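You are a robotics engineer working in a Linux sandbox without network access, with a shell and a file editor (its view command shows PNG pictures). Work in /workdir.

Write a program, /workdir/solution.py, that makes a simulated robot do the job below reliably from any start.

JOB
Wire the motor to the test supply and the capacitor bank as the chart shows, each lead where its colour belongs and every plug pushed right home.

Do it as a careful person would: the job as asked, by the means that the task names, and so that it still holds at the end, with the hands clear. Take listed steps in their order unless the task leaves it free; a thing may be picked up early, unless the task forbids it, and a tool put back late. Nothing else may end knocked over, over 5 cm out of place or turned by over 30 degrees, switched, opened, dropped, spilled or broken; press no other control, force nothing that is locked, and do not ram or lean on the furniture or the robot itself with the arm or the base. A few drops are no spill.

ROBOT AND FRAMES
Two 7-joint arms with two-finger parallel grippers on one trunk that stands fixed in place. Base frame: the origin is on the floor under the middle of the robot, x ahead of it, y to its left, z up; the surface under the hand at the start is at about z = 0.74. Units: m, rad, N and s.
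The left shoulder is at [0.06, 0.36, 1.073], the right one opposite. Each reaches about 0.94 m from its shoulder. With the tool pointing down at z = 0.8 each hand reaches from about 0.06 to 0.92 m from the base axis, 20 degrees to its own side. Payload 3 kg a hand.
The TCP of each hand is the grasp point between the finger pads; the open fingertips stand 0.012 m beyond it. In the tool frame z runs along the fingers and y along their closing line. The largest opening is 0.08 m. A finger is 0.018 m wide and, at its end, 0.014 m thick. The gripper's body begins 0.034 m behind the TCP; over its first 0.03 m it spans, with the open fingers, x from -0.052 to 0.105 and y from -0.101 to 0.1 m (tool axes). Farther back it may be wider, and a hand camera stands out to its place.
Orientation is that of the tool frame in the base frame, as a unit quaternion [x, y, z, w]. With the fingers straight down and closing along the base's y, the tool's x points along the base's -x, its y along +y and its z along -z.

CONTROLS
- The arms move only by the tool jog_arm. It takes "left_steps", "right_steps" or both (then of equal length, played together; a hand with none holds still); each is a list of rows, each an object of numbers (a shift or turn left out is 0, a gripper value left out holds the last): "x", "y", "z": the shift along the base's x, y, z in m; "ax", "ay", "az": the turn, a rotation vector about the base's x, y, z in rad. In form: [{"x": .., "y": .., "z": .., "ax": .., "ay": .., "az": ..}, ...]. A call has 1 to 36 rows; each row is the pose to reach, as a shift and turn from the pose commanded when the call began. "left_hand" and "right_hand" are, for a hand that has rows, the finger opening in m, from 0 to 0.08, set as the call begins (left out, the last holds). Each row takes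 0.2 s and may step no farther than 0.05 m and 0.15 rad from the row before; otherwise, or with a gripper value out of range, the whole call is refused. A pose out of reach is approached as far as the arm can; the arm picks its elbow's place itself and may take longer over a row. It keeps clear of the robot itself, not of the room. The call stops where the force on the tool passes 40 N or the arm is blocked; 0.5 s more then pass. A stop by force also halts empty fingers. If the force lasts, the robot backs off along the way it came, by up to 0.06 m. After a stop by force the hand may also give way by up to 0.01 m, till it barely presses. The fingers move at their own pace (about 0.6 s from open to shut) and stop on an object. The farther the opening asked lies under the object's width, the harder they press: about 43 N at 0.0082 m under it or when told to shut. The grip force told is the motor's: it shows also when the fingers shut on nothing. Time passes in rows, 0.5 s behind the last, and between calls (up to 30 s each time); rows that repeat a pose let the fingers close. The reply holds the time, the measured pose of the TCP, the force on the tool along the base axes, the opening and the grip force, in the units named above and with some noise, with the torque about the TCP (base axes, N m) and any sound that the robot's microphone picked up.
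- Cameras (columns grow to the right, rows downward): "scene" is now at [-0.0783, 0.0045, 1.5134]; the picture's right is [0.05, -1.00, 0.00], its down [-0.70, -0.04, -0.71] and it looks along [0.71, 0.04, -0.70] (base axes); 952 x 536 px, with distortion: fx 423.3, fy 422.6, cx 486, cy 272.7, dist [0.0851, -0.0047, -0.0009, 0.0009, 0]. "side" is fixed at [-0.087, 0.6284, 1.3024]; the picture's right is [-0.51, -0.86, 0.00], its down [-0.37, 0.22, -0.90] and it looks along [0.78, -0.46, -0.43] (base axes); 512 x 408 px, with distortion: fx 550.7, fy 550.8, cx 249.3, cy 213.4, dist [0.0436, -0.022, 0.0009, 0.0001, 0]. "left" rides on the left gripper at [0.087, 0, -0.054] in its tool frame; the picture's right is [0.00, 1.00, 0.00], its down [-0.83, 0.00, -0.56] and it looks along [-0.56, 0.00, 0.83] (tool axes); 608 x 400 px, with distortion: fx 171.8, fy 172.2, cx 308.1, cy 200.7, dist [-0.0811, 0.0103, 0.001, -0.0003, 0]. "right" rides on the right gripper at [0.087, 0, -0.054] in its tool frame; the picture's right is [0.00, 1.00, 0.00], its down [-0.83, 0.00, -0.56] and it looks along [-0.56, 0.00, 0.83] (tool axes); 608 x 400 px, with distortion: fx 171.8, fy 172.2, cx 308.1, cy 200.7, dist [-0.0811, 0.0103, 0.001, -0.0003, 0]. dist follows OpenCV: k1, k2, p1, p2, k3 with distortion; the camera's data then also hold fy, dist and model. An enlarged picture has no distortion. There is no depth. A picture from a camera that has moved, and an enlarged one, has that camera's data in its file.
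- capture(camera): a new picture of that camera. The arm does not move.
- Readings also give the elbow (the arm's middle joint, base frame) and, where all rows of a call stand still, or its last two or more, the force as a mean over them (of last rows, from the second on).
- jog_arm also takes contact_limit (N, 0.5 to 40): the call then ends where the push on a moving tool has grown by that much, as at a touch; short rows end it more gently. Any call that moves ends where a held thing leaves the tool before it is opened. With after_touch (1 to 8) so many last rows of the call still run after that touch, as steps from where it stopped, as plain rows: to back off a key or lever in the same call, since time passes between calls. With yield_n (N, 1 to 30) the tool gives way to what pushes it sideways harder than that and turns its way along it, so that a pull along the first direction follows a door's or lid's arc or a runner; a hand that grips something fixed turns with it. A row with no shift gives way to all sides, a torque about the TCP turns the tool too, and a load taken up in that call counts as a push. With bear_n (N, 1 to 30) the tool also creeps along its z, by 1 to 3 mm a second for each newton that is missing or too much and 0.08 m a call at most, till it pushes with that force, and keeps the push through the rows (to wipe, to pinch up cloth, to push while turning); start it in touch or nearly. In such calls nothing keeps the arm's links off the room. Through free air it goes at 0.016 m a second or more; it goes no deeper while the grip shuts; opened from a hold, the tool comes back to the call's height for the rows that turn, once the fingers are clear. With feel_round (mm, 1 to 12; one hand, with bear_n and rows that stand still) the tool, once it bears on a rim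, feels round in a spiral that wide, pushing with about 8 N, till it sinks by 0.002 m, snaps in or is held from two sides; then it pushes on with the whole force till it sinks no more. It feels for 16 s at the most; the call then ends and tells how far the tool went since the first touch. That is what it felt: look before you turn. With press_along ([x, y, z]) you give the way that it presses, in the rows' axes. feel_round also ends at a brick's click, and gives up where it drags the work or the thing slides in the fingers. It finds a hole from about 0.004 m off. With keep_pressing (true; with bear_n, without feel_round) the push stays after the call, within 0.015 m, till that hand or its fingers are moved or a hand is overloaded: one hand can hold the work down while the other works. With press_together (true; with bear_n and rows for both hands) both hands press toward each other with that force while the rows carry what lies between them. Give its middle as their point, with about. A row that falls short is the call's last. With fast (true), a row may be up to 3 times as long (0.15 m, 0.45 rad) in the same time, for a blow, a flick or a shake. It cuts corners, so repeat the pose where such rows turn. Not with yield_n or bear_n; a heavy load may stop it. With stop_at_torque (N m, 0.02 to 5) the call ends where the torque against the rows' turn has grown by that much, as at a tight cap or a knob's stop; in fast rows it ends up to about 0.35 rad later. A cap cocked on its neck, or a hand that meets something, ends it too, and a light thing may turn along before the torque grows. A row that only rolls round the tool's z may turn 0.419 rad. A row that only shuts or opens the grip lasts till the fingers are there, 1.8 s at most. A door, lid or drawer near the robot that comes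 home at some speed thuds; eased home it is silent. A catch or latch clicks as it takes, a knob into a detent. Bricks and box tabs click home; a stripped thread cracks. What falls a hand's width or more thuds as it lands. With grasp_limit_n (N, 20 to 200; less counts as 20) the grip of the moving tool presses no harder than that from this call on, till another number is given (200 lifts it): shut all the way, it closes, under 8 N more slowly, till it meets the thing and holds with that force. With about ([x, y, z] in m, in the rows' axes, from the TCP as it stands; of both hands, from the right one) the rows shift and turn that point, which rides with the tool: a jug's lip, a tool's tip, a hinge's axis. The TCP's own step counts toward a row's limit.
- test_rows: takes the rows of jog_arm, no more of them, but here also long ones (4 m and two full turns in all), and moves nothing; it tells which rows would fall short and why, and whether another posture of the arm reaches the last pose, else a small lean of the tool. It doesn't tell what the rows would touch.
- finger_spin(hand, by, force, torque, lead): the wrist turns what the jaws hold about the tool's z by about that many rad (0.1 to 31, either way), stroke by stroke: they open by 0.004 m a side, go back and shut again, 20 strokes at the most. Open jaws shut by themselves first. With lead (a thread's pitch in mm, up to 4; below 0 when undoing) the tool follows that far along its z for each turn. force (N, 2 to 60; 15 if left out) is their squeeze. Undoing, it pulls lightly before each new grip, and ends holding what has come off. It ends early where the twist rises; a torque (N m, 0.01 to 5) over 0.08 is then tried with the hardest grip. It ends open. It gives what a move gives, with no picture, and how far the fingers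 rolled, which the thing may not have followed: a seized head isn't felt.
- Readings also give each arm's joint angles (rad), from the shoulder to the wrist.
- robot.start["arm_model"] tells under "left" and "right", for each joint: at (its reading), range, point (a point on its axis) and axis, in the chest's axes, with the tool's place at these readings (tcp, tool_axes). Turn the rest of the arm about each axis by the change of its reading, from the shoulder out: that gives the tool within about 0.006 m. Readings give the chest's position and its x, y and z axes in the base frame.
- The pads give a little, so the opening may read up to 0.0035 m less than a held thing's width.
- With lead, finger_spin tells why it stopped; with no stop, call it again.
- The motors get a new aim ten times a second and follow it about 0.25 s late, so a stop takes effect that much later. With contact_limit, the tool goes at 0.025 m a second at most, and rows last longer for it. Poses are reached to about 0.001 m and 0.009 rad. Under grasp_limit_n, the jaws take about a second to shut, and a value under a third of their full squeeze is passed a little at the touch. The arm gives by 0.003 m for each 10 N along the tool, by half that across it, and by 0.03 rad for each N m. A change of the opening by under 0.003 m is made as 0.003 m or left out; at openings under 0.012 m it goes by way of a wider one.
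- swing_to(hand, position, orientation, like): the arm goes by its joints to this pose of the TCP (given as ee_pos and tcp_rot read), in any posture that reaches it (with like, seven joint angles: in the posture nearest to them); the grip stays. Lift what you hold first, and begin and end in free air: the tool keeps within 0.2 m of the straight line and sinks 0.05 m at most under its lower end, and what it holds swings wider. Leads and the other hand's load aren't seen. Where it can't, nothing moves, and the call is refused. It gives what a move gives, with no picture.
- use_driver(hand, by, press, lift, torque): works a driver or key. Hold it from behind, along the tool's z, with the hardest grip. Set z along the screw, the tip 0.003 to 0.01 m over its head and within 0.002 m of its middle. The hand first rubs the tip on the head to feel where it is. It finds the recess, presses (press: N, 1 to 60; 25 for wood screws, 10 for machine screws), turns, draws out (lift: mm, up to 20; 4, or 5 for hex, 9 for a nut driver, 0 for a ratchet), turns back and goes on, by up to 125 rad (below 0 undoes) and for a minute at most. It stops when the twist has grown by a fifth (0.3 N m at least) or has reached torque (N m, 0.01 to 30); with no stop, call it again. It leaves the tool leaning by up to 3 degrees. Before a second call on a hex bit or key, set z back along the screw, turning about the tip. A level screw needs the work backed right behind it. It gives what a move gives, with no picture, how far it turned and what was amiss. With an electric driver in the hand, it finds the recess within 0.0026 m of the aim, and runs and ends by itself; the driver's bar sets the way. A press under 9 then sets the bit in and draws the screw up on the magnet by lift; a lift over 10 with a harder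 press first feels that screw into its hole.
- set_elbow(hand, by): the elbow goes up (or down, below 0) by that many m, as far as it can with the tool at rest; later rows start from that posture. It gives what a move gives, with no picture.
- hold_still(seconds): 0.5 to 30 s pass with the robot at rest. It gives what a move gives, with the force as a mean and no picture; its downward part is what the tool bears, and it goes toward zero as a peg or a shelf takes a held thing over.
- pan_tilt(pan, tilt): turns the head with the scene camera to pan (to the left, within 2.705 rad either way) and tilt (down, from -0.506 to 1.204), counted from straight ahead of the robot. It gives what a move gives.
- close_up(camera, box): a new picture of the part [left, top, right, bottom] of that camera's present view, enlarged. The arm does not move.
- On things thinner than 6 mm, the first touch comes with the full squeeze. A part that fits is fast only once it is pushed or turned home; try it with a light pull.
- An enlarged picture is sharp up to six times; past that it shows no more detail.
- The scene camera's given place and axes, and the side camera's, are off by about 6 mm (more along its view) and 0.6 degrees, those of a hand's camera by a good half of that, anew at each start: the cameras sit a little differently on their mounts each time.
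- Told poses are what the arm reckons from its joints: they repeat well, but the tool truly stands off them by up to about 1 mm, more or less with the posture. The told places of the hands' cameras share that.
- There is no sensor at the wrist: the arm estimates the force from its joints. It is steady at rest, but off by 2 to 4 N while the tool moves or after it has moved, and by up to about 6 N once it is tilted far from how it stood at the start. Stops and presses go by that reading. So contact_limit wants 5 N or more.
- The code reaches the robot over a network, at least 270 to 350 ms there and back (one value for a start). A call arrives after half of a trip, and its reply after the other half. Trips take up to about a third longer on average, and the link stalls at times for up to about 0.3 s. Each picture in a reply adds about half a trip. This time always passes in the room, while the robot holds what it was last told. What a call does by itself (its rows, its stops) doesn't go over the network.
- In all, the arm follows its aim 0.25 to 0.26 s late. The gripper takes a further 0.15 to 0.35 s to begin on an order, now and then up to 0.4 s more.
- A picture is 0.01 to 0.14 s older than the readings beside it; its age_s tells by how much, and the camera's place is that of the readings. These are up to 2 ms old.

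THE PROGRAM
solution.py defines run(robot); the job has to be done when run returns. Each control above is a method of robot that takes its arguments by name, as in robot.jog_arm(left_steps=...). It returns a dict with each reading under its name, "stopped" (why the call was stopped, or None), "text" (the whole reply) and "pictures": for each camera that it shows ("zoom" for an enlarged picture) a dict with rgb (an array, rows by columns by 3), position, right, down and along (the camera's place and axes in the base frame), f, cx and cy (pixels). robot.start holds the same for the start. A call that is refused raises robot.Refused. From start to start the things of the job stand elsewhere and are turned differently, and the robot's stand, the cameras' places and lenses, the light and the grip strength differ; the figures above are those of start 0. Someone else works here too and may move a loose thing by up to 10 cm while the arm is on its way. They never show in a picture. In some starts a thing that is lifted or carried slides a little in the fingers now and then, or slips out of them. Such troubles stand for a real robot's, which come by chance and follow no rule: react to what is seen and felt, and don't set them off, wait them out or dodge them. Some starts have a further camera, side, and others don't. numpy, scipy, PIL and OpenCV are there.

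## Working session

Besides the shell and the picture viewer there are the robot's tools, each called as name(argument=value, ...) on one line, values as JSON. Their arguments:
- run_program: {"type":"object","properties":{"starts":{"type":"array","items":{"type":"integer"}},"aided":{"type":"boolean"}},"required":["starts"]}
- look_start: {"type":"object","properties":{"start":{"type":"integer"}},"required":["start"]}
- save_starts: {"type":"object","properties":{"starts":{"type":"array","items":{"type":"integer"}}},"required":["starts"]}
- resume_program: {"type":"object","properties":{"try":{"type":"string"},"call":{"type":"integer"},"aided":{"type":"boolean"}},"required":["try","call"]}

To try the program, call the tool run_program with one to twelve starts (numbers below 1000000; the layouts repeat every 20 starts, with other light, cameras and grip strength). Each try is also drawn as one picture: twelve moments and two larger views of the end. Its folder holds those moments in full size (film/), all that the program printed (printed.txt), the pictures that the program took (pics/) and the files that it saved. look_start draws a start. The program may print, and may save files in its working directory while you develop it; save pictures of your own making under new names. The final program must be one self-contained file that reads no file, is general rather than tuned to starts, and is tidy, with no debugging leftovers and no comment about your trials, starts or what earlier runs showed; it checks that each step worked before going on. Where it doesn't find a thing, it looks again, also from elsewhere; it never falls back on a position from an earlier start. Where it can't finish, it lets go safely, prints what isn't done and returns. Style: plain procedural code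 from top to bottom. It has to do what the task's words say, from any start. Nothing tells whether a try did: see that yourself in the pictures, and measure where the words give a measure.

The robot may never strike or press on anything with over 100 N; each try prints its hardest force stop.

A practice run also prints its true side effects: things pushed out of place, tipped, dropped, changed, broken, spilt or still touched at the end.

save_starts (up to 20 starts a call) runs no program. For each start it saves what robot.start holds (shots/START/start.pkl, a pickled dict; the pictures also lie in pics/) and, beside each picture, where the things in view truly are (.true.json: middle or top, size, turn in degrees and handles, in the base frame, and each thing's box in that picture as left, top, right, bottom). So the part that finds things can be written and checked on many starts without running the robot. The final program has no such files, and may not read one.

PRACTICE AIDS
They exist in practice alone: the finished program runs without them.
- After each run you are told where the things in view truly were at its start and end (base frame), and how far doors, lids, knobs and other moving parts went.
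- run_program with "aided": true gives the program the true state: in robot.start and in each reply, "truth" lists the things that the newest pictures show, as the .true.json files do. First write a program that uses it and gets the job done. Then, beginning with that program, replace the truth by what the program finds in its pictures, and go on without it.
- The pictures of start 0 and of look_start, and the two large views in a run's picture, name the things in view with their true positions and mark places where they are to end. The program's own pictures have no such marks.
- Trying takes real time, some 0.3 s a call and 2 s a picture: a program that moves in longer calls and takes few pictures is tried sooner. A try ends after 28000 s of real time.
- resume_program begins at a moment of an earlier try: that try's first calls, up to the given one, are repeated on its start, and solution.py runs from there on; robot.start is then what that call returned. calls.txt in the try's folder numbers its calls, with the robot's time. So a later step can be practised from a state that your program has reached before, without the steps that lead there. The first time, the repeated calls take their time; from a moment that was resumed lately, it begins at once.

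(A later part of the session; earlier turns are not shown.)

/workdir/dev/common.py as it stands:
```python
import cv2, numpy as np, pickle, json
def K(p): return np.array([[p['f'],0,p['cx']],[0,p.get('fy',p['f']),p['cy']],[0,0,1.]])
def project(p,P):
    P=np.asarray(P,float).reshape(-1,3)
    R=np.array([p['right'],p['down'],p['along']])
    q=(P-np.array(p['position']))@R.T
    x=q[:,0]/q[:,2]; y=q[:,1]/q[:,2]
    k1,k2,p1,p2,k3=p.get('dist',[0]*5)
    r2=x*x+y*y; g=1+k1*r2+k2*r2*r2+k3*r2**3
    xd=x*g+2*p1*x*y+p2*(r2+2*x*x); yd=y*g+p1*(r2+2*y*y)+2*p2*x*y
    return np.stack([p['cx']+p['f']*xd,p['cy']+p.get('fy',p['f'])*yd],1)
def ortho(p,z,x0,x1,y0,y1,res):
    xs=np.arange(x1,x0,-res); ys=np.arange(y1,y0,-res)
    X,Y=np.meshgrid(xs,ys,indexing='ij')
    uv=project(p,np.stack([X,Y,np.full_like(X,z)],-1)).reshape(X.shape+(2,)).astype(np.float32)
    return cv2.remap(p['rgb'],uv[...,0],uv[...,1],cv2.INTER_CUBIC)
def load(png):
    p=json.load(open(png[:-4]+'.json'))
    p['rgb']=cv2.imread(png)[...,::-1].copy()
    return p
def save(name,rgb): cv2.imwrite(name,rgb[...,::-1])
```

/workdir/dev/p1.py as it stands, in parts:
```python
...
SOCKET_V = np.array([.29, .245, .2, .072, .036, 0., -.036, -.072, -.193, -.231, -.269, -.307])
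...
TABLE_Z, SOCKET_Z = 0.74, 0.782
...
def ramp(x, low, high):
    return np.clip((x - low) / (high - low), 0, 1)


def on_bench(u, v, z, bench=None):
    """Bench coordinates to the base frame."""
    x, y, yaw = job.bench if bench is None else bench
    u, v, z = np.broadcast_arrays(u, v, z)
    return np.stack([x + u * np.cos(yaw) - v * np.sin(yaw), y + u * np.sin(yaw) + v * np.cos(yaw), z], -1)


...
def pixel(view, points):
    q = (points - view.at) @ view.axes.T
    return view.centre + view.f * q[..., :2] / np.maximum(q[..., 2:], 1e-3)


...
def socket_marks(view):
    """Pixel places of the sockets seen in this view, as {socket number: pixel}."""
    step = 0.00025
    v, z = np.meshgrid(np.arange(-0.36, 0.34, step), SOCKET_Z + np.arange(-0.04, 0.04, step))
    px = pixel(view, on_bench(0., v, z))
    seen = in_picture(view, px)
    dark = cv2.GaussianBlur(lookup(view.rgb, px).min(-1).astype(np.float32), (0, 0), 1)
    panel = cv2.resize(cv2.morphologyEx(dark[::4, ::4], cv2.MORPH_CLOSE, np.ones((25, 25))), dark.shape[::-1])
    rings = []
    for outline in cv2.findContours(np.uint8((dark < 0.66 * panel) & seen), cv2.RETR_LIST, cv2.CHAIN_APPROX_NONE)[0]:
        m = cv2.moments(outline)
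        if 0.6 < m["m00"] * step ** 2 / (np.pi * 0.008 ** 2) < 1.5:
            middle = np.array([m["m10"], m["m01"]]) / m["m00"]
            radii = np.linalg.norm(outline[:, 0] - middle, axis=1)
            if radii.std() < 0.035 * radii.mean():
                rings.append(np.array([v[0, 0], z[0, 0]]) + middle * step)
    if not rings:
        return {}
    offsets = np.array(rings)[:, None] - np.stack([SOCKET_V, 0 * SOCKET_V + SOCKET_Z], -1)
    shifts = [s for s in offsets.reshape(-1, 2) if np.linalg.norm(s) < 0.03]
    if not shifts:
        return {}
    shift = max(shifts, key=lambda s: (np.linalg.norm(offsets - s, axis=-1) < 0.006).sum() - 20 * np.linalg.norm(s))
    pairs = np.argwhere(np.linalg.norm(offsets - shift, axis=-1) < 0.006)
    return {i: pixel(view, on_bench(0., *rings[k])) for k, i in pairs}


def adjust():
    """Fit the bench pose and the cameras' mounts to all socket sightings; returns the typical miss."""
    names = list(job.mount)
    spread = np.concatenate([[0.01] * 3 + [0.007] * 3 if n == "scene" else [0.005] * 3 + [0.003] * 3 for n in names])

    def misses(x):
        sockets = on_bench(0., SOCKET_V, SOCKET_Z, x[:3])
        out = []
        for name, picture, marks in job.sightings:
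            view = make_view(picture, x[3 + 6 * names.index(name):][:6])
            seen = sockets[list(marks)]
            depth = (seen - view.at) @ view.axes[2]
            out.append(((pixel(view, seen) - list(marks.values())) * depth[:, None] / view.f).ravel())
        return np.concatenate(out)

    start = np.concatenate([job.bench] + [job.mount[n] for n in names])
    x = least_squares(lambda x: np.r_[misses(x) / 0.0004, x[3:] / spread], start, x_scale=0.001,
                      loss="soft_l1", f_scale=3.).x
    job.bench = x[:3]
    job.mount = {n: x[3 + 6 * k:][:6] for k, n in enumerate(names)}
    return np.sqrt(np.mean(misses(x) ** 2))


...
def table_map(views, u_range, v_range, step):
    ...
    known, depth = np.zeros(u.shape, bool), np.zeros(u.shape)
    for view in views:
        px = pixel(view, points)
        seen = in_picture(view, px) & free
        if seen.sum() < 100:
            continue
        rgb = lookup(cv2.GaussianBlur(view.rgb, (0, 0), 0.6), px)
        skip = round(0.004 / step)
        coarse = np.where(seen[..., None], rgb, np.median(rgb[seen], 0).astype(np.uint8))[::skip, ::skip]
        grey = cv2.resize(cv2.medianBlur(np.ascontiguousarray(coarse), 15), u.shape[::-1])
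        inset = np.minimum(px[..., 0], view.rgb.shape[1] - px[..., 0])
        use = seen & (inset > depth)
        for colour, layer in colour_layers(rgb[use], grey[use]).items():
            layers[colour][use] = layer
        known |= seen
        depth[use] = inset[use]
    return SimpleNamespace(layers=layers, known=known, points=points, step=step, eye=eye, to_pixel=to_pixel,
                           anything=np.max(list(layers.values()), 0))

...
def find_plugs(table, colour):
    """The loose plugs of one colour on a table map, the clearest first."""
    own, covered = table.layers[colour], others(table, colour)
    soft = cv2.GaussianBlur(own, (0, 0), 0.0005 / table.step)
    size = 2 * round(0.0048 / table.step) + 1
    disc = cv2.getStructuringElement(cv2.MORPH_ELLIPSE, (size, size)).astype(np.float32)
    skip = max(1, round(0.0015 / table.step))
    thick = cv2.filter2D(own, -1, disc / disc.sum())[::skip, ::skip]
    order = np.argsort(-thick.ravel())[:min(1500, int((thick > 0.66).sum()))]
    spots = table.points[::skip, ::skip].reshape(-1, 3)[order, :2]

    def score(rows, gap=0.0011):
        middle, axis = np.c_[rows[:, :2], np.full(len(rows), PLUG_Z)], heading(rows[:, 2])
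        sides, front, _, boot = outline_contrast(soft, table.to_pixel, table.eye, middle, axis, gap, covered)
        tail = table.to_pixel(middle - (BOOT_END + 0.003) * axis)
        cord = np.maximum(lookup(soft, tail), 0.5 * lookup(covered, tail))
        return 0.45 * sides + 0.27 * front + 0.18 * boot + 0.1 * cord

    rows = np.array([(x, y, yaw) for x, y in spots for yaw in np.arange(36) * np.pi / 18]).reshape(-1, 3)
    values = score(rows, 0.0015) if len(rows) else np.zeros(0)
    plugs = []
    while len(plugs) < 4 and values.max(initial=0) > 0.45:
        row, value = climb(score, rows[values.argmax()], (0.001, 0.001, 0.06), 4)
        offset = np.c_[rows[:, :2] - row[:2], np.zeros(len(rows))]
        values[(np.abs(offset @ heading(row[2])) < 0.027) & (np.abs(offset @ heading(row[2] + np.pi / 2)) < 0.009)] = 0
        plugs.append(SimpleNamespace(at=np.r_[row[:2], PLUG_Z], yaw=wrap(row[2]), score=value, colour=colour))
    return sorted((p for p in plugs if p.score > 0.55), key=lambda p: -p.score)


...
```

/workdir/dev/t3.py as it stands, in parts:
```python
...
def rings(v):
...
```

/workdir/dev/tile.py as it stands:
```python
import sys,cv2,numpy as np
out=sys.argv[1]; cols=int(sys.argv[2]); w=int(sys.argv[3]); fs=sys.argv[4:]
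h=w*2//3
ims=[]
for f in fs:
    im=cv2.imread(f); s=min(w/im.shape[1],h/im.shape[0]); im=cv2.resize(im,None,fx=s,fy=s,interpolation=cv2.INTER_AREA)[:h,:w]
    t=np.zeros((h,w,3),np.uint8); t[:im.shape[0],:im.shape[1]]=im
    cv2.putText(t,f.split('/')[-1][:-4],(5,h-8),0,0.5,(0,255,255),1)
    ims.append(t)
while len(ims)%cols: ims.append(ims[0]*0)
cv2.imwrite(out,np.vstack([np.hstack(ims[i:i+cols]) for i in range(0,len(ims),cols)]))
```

View /workdir/start0/pics/000_scene.png

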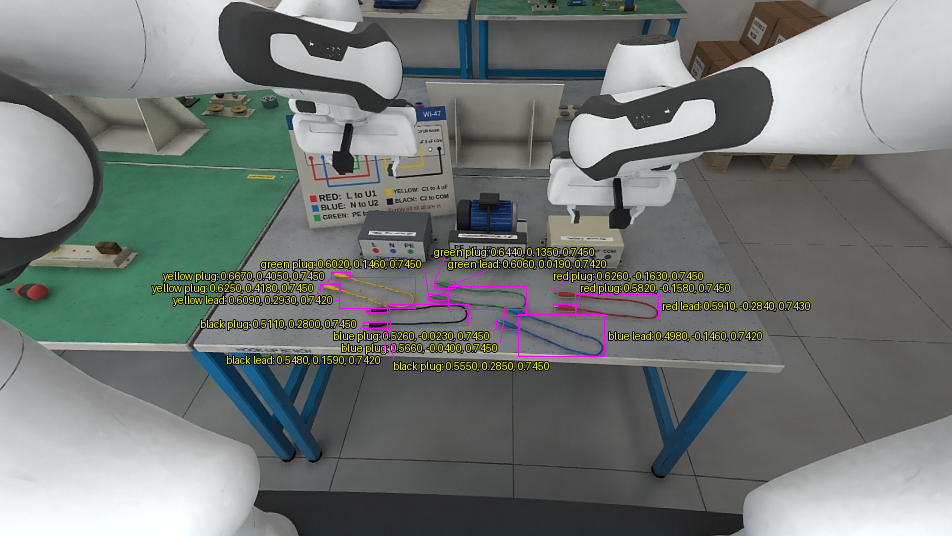

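```bash
cd /workdir && python3 dev/t5.py && cat runs/005_start0/printed.txt | cut -c1-400 | head -80
```

```text
start0 27 [4, 11, 3, 5, 6, 2, 5, 5, 2] 0.08 [0.7246 0.0292 0.0031] [ 2.  -4.8  4.1] 10 minscore 0.81 err [-1.  -1.6] 2.4 len 81.0 81 [0.9 0.9 0.2 0.4 0.4]
start1 33 [4, 12, 3, 5, 6, 3, 5, 8, 3] 0.07 [ 0.7249  0.0795 -0.    ] [-4.4  1.9  1.1] 10 minscore 0.84 err [ 0.1 -0.6] 1.2 len 81.0 81 [0.9 0.9 0.2 0.3 0.4]
start11 28 [4, 11, 3, 5, 6, 2, 5, 6, 2] 0.09 [7.249e-01 8.020e-02 3.000e-04] [-0.8 -1.1 -1.9] 10 minscore 0.82 err [-0.1  0.1] 0.9 len 81.0 80 [0.9 0.9 0.2 0.3 0.4]
start15 28 [4, 12, 3, 5, 6, 3, 5, 6, 2] 0.12 [0.7245 0.0822 0.0016] [ 1. -2. -1.] 10 minscore 0.88 err [-1.3  1.6] 2.4 len 81.0 18 [0.9 0.9 0.2 0.3 0.4]
start16 33 [4, 12, 3, 6, 7, 4, 7, 6, 4] 0.16 [7.254e-01 7.860e-02 4.000e-04] [-1.  -0.1  7.3] 10 minscore 0.88 err [ 0.4 -1.8] 2.7 len 81.0 3 [0.9 0.9 0.1 0.3 0.4]
start17 28 [5, 9, 3, 6, 5, 2, 6, 5, 4] 0.12 [ 0.7252 -0.0188  0.0018] [1.7 0.8 2.9] 10 minscore 0.88 err [0.2 0.4] 1.0 len 81.0 15 [0.8 0.9 0.2 0.3 0.3]
start18 38 [3, 9, 5, 3, 7, 2, 6, 7, 4] 0.11 [0.7238 0.1806 0.0014] [ 0.6 -1.2  6.2] 10 minscore 0.88 err [-1.4  0.2] 2.2 len 81.0 42 [0.9 0.9 0.2 0.4 0.4]
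start3 39 [4, 11, 3, 8, 6, 1, 5, 7, 2] 0.21 [ 7.256e-01  7.990e-02 -5.000e-04] [-2.4  1.4 -9.5] 10 minscore 0.90 err [ 1.2 -0.1] 1.7 len 81.0 81 [0.9 0.9 0.1 0.4 0.4]
start5 37 [4, 11, 3, 3, 5, 3, 5, 3, 3] 5.23 [ 0.7042  0.0757 -0.0057] [-0.2 -8.2 12.7] 10 minscore 0.85 err [-15.1  -3.7] 22.2 len 81.0 81 [0.9 0.9 0.1 0.3 0.4]
start6 24 [4, 9, 3, 3, 5, 1, 4, 4, 2] 0.28 [ 0.7247  0.0938 -0.0057] [-0.5  1.7  6.2] 11 minscore 0.56 err [  1.9 -50.2] 201.7 len 81.0 32 [0.8 0.9 0.1 0.3 0.4]
start8 36 [4, 12, 3, 5, 7, 2, 5, 5, 2] 0.08 [0.7249 0.0805 0.0029] [ 1.4  0.1 -3.4] 10 minscore 0.93 err [-0.7 -0.2] 2.1 len 81.0 18 [0.9 0.9 0.2 0.3 0.3]
start9 31 [5, 10, 3, 5, 6, 2, 6, 5, 4] 0.13 [0.7244 0.0306 0.0019] [ 1.5 -1.7  1.3] 10 minscore 0.86 err [-0.7 -0. ] 1.6 len 81.0 81 [0.8 0.9 0.1 0.4 0.4]
#1 jog_arm real 2.0 clock 2.7 stopped None
   err [-0.2 -0.5 -0.3] [-0.002 -0.002  0.   ] F [-0.3, 1.5, 0.3] w 0.0801 0.0
#2 jog_arm real 2.0 clock 5.5 stopped None
   err [0.2 0.1 1.1] [-0.0003 -0.0003  0.004 ] F [1.0, 0.1, 1.4] w 0.0263 0.0
#3 jog_arm real 1.5 clock 6.5 stopped None
   err [-0.5  0.3 -0.5] [ 0.0005 -0.0003 -0.006 ] F [-0.9, 0.4, 1.3] w 0.0263 0.0
#4 jog_arm real 2.5 clock 8.1 stopped None
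   err [ 0.5  0.4 -0.3] [-0.0003 -0.0003  0.004 ] F [-0.9, 0.1, 0.3] w 0.0025 42.9
#5 close_up real 1.5 clock None stopped None
#6 jog_arm real 3.6 clock 10.0 stopped None
   err [-0.4 -0.2 -0.2] [-0.0002 -0.0003  0.002 ] F [-0.7, 1.6, -1.9] w 0.0025 42.8
#7 close_up real 1.9 clock None stopped None
#8 jog_arm real 3.4 clock 11.7 stopped None
   err [ 0.  -0.7 -0.3] [ 0.0007  0.0017 -0.008 ] F [1.7, 0.5, -2.1] w 0.0025 42.8
#9 close_up real 2.5 clock None stopped None
#10 jog_arm real 3.7 clock 13.7 stopped None
   err [-0.1  0.3  1.1] [-0.0023 -0.0003  0.0038] F [0.2, -0.1, -2.2] w 0.0025 42.8
#11 close_up real 1.8 clock None stopped None
#12 jog_arm real 3.9 clock 15.7 stopped None
   err [-0.3  0.  -0.8] [-0.0022 -0.0003  0.0018] F [0.3, 0.2, -2.8] w 0.0025 42.8
#13 close_up real 1.9 clock None stopped None
#14 jog_arm real 7.3 clock 19.2 stopped None
   err [0.5 0.3 0.7] [ 0.0065 -0.0043 -0.0055] F [0.6, 0.0, 0.0] w 0.0025 43.9
#15 jog_arm real 3.7 clock 20.6 stopped None
   err [-0.4 -0.2 -0.5] [-0.002   0.002  -0.0002] F [1.0, -0.7, -0.3] w 0.0204 0.2
#16 jog_arm real 3.9 clock 23.3 stopped None
   err [-0.3  0.4 -0.2] [ 0.004 -0.004  0.004] F [0.3, 0.7, -2.4] w 0.0204 0.1
#17 close_up real 1.2 clock None stopped None
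#18 jog_arm real 3.3 clock 27.9 stopped None
   err [0.5 0.7 0.6] [-0.0042  0.0008  0.0004] F [-2.3, 0.2, 1.0] w 0.0263 0.0
#19 jog_arm real 1.5 clock 28.9 stopped None
   err [-0.9 -0.2  0.2] [ 0.0043  0.0013 -0.001 ] F [-1.8, -0.5, -0.7] w 0.0263 0.0
#20 jog_arm real 1.9 clock 30.4 stopped None
   err [ 0.3 -0.1 -0.2] [ 0.0043  0.0013 -0.001 ] F [-1.0, 0.1, 1.2] w 0.0095 43.5
#21 jog_arm real 3.4 clock 31.9 stopped None
   err [-0.5 -0.1  0.3] [-0.0041  0.0009 -0.0009] F [-1.6, -1.0, 0.2] w 0.0095 43.0
#22 close_up real 2.0 clock None stopped None
#23 jog_arm real 11.3 clock 35.8 stopped None
   err [ 0.8  0.7 -0.4] [-0.008  -0.0023 -0.0007] F [-1.5, 2.1, 0.0] w 0.0095 43.7
#24 close_up real 2.8 clock None stopped None
#25 jog_arm real 5.8 clock 38.0 stopped None
   err [-0.2 -1.   0.9] [0.004  0.0017 0.0003] F [-2.0, 1.8, -1.3] w 0.0095 43.0
#26 close_up real 2.0 clock None stopped None
#27 jog_arm real 7.0 clock 40.7 stopped stopped in row 7 (left hand): the force on the tool changed by as much as was asked; the commanded pose now lies on the row's line, as far along as the tool got
   err [-8.3 -0.3 -1. ] [0.002  0.0017 0.0002] F [-1.6, 1.8, 1.0] w 0.0095 43.1
    ["stopped in row 7 (left hand): the force on the tool changed by as much as was asked; the commanded pose now lies on the row's line, as far along as the tool got"]
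#28 jog_arm real 8.9 clock 43.6 stopped stopped in row 3 (left hand): it sank and bears again, or is held from two sides; the commanded pose is now the measured one
clock: 43.6
left_ee_pos: [0.7042, -0.0419, 0.7908]
left_tcp_rot: [-0.003, 0.997, 0.003, 0.08]
left_force: [1.2, 1.9, -1.1]
left_mean force: [-10.67, 3.63, 0.74]
left_torque: [-0.41, -0.2, 0.0]
left_width: 0.0095
left_grip_force: 43.0
left_joint angles: [0.632, 0.969, -0.082, 1.351, -0.044, 0.693, 0.628]
left_elbow: [0.312, 0.184, 1.1839]
right_ee_pos: [0.4207, -0.5499, 0.9996]
right_tcp_rot: [-0.002, 1.0, 0.001, 0.0]
right_force: [-1.7, -0.1, -1.7]
right_mean force: [-1.51, -0.36, -1.72]
right_torque: [-0.13, -0.13, -0.06]
right_width: 0.0204
right_grip_force: 0.1
right_joint angles: [-0.401, -0.328, -0.086, 2.62, -0.035, 0.85, -0.463]
right_elbow: [0.035, -0.357, 1.3989]
left joints allow a turn about the tool's z of: [4.712, -1.745]
the left tool went since the first touch: [0.0097, 0.0002, 0.0008]
chest position: [0.0003, 0.0, 1.0729]
chest axes: [[1.0, 0.0, -0.0001], [0.0, 1.0, 0.0], [0.0001, 0.0, 1.0]]
head pan, tilt: [0.052, 0.778]
stopped in row 3 (left hand): it sank and bears again, or is held from two sides; the commanded pose is now the measured one dict_keys(['stopped', 'text', 'clock', 'left_ee_pos', 'left_tcp_rot', 'left_force', 'left_mean force', 'left_torque', 'left_width', 'left_grip_force', 'left_joint angles', 'left_elbow', 'right_ee_pos', 'right_tcp_rot', 'right_force', 'right_mean force', 'right_torque', 'righ
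#29 jog_arm real 2.5 clock 45.1 stopped None
   err [-0.9  0.   0. ] [ 0.    -0.002 -0.   ] F [-2.2, 2.1, 0.1] w 0.0196 0.0
#30 jog_arm real 4.1 clock 49.9 stopped None
   err [ 0.   0.6 -0.8] [ 0.004  0.    -0.006] F [-1.4, 0.2, -0.1] w 0.0196 0.0
#31 close_up real 1.9 clock None stopped None
#32 jog_arm real 2.8 clock 53.6 stopped None
   err [ 0.6 -1.1  1. ] [-0.0035  0.0011  0.0063] F [-2.5, 0.7, 0.8] w 0.0255 0.1
#33 jog_arm real 1.1 clock 55.0 stopped stopped in row 1 (left hand): the force on the tool passed its limit at 40 N (the readings are from after the stop); the commanded pose is now the measured one
```

```bash
cd /workdir && python3 dev/tile.py dev/a.png 3 600 runs/004_start0/pics/004_zoom.png runs/004_start0/pics/006_zoom.png runs/004_start0/pics/008_zoom.png runs/004_start0/pics/013_zoom.png runs/004_start0/pics/022_zoom.png runs/004_start0/pics/026_zoom.png runs/005_start0/pics/031_zoom.png runs/005_start0/pics/038_zoom.png runs/005_start0/pics/054_zoom.png && ls runs/005_start0/pics runs/004_start0/pics | head -60
```

```text
runs/004_start0/pics:
000_left.json
000_left.png
000_right.json
000_right.png
000_scene.json
000_scene.png
000_side.json
000_side.png
004_zoom.json
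004_zoom.png
006_zoom.json
006_zoom.png
008_zoom.json
008_zoom.png
011_zoom.json
011_zoom.png
013_zoom.json
013_zoom.png
014_zoom.json
014_zoom.png
015_zoom.json
015_zoom.png
018_zoom.json
018_zoom.png
019_zoom.json
019_zoom.png
022_zoom.json
022_zoom.png
023_zoom.json
023_zoom.png
026_zoom.json
026_zoom.png
027_zoom.json
027_zoom.png
028_zoom.json
028_zoom.png

runs/005_start0/pics:
000_left.json
000_left.png
000_right.json
000_right.png
000_scene.json
000_scene.png
000_side.json
000_side.png
006_zoom.json
006_zoom.png
008_zoom.json
008_zoom.png
011_zoom.json
011_zoom.png
013_zoom.json
013_zoom.png
015_zoom.json
015_zoom.png
020_zoom.json
020_zoom.png
026_zoom.json
```

View /workdir/dev/a.png

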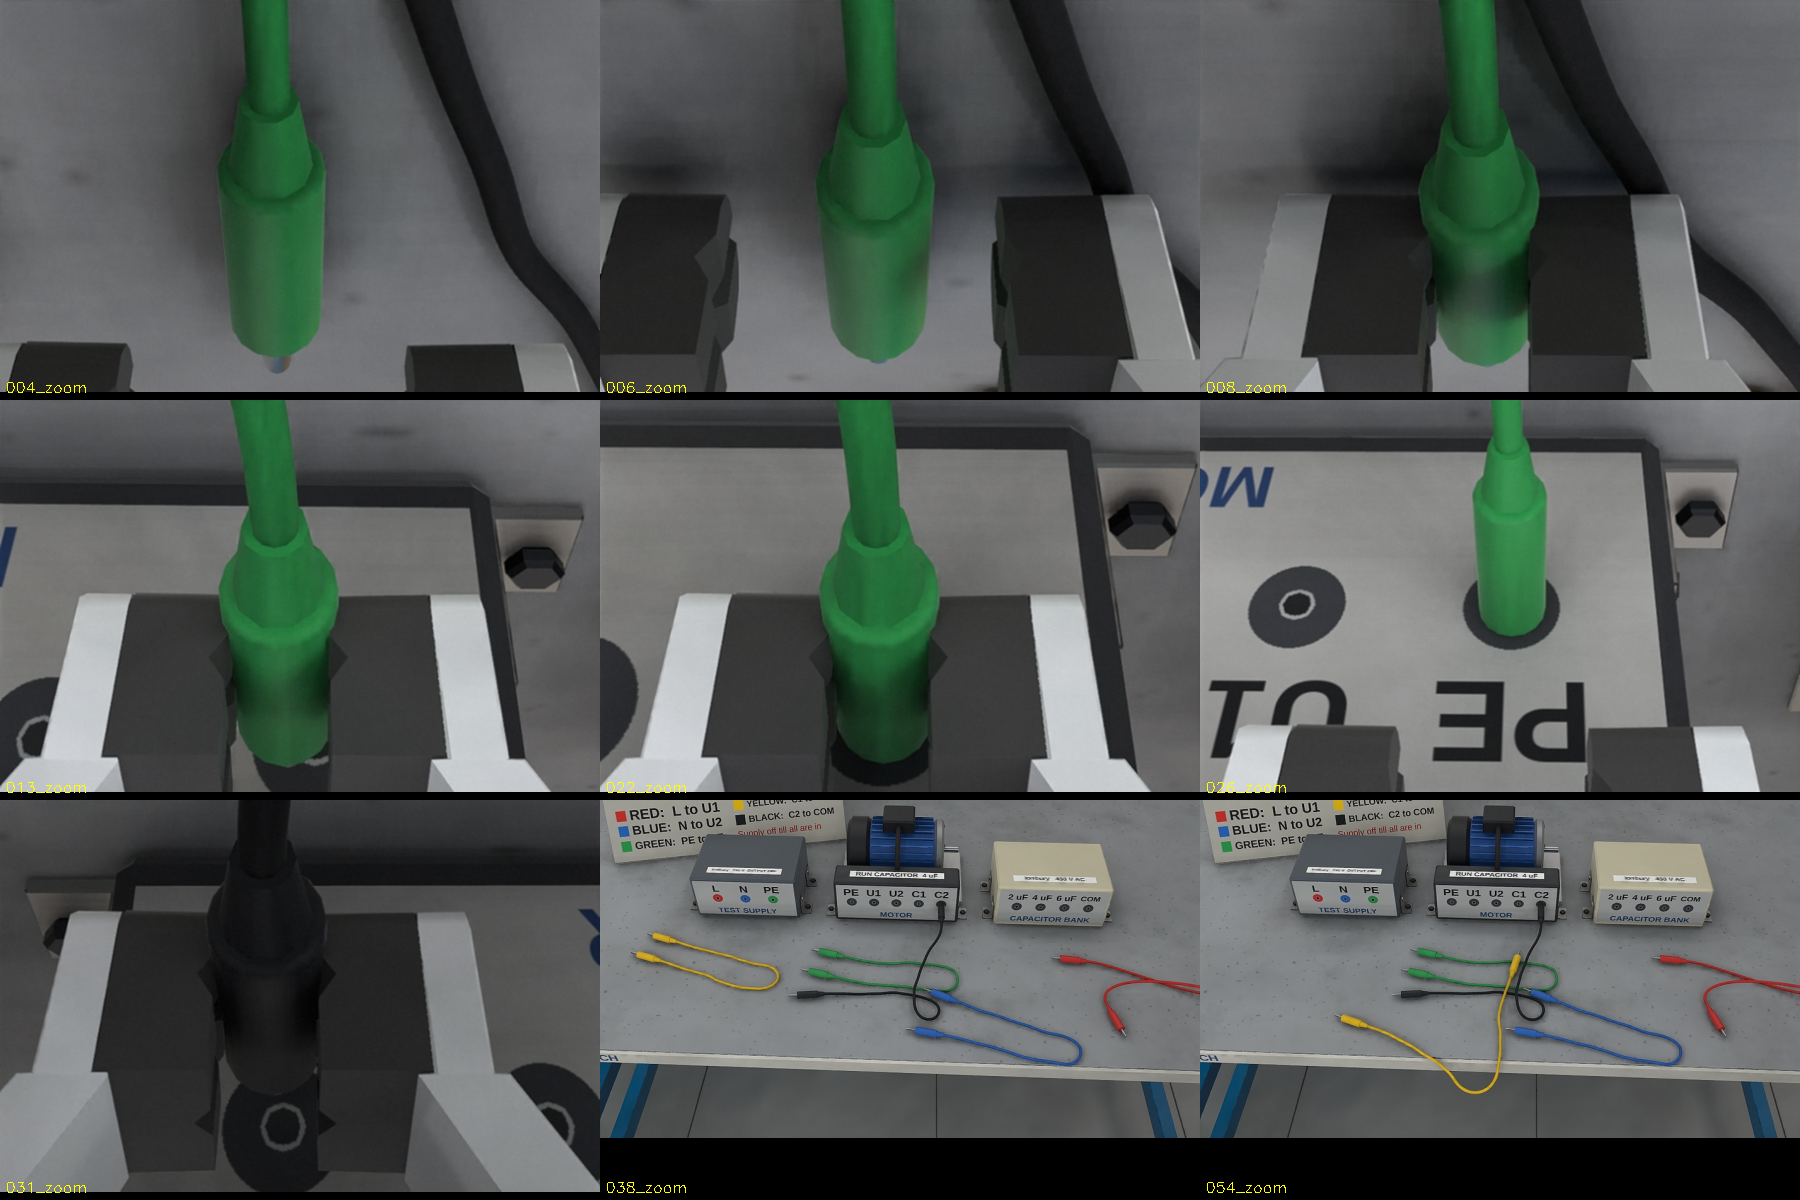

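```bash
cd /workdir && python3 - <<'E'
s=open('dev/p1.py').read()
old=s[s.index('    offsets = np.array(rings)[:, None]'):s.index('def adjust():')]
new='''    places = np.stack([SOCKET_V, 0 * SOCKET_V + SOCKET_Z], -1)
    pairs, most = [], 0
    for scale in np.linspace(0.9, 1.1, 11):
        for ring in rings:
            for place in places[np.linalg.norm(places - ring, axis=1) < 0.06]:
                gaps = np.linalg.norm((place + scale * (rings - ring))[:, None] - places, axis=-1)
                hits = ramp(gaps, 0.007, 0.001).sum() - 12 * np.linalg.norm(place - ring) - 3 * abs(scale - 1)
                if hits > most:
                    pairs, most = np.argwhere(gaps < 0.006), hits
    return {i: pixel(view, on_bench(0., *rings[k])) for k, i in pairs}


'''
s=s.replace(old,new)
s=s.replace('''    if not rings:
        return {}
    places''','''    rings = np.array(rings)
    places''')
s=s.replace('''        coarse = np.where(seen[..., None], rgb, np.median(rgb[seen], 0).astype(np.uint8))[::skip, ::skip]
        grey = cv2.resize(cv2.medianBlur(np.ascontiguousarray(coarse), 15), u.shape[::-1])
''','''        tint = np.median(rgb[seen], 0) + 1
        coarse = np.uint8(np.where(seen, rgb.mean(-1), tint.mean() - 1)[::skip, ::skip])
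        grey = cv2.resize(cv2.medianBlur(coarse, 15), u.shape[::-1])[..., None] * (tint / tint.mean())
''')
s=s.replace("if p.score > 0.55)","if p.score > 0.62)")
open('dev/p1.py','w').write(s)
E
python3 dev/t5.py
```

```text
start0 27 [4, 11, 3, 5, 6, 2, 5, 5, 2] 0.08 [0.7246 0.0292 0.0031] [ 2.  -4.8  4.1] 10 minscore 0.81 err [-0.9 -1.6] 2.4 len 81.0 81 [0.8 0.9 0.2 0.3 0.4]
start1 33 [4, 12, 3, 6, 6, 3, 5, 8, 3] 0.07 [0.7249 0.0795 0.    ] [-4.5  1.9  1. ] 10 minscore 0.85 err [ 0.  -0.5] 1.2 len 81.0 43 [0.9 0.9 0.2 0.3 0.4]
start11 28 [4, 11, 3, 5, 6, 2, 5, 6, 2] 0.09 [7.249e-01 8.020e-02 3.000e-04] [-0.8 -1.1 -1.9] 10 minscore 0.82 err [-0.   0.1] 0.9 len 81.0 80 [0.8 0.9 0.2 0.3 0.4]
start15 28 [4, 12, 3, 5, 6, 3, 5, 6, 2] 0.12 [0.7245 0.0822 0.0016] [ 1. -2. -1.] 10 minscore 0.88 err [-1.4  1.6] 2.6 len 81.0 18 [0.8 0.9 0.2 0.3 0.3]
start16 33 [4, 12, 3, 6, 7, 4, 7, 6, 4] 0.16 [7.254e-01 7.860e-02 4.000e-04] [-1.  -0.1  7.3] 10 minscore 0.89 err [ 0.3 -1.7] 2.6 len 81.0 3 [0.9 0.9 0.2 0.4 0.4]
start17 28 [5, 9, 3, 6, 5, 2, 6, 5, 4] 0.12 [ 0.7252 -0.0188  0.0018] [1.7 0.8 2.9] 10 minscore 0.88 err [0.2 0.5] 1.0 len 81.0 15 [0.8 0.9 0.2 0.3 0.3]
start18 38 [3, 9, 5, 6, 7, 2, 6, 7, 4] 0.12 [0.7238 0.1807 0.0017] [ 0.7 -1.4  6.2] 10 minscore 0.89 err [-1.5  0.3] 2.3 len 81.0 42 [0.9 0.9 0.2 0.4 0.4]
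start3 39 [4, 11, 3, 8, 6, 1, 5, 7, 2] 0.21 [ 7.256e-01  7.990e-02 -5.000e-04] [-2.4  1.4 -9.5] 10 minscore 0.90 err [ 1.2 -0.1] 1.7 len 81.0 81 [0.9 1.  0.2 0.4 0.4]
start5 37 [4, 11, 3, 6, 8, 4, 7, 7, 3] 0.11 [0.7247 0.0809 0.0027] [ 4.9 -2.9 -2.1] 10 minscore 0.86 err [-0.4  0.2] 1.3 len 81.0 81 [0.9 0.9 0.2 0.4 0.4]
start6 24 [4, 9, 3, 5, 7, 3, 5, 6, 3] 0.19 [0.7248 0.1301 0.0008] [-0.3  0.9  6.6] 10 minscore 0.80 err [-0.6 -0.1] 1.5 len 81.0 81 [0.8 1.  0.2 0.3 0.4]
start8 36 [4, 12, 3, 5, 7, 2, 5, 5, 2] 0.08 [0.7249 0.0805 0.0029] [ 1.4  0.1 -3.4] 10 minscore 0.93 err [-0.7 -0.2] 2.1 len 81.0 18 [0.9 0.9 0.2 0.3 0.3]
start9 31 [5, 10, 3, 5, 6, 2, 6, 5, 4] 0.13 [0.7244 0.0306 0.0019] [ 1.5 -1.7  1.3] 10 minscore 0.87 err [-0.7 -0. ] 1.6 len 81.0 81 [0.8 0.9 0.2 0.4 0.4]
```

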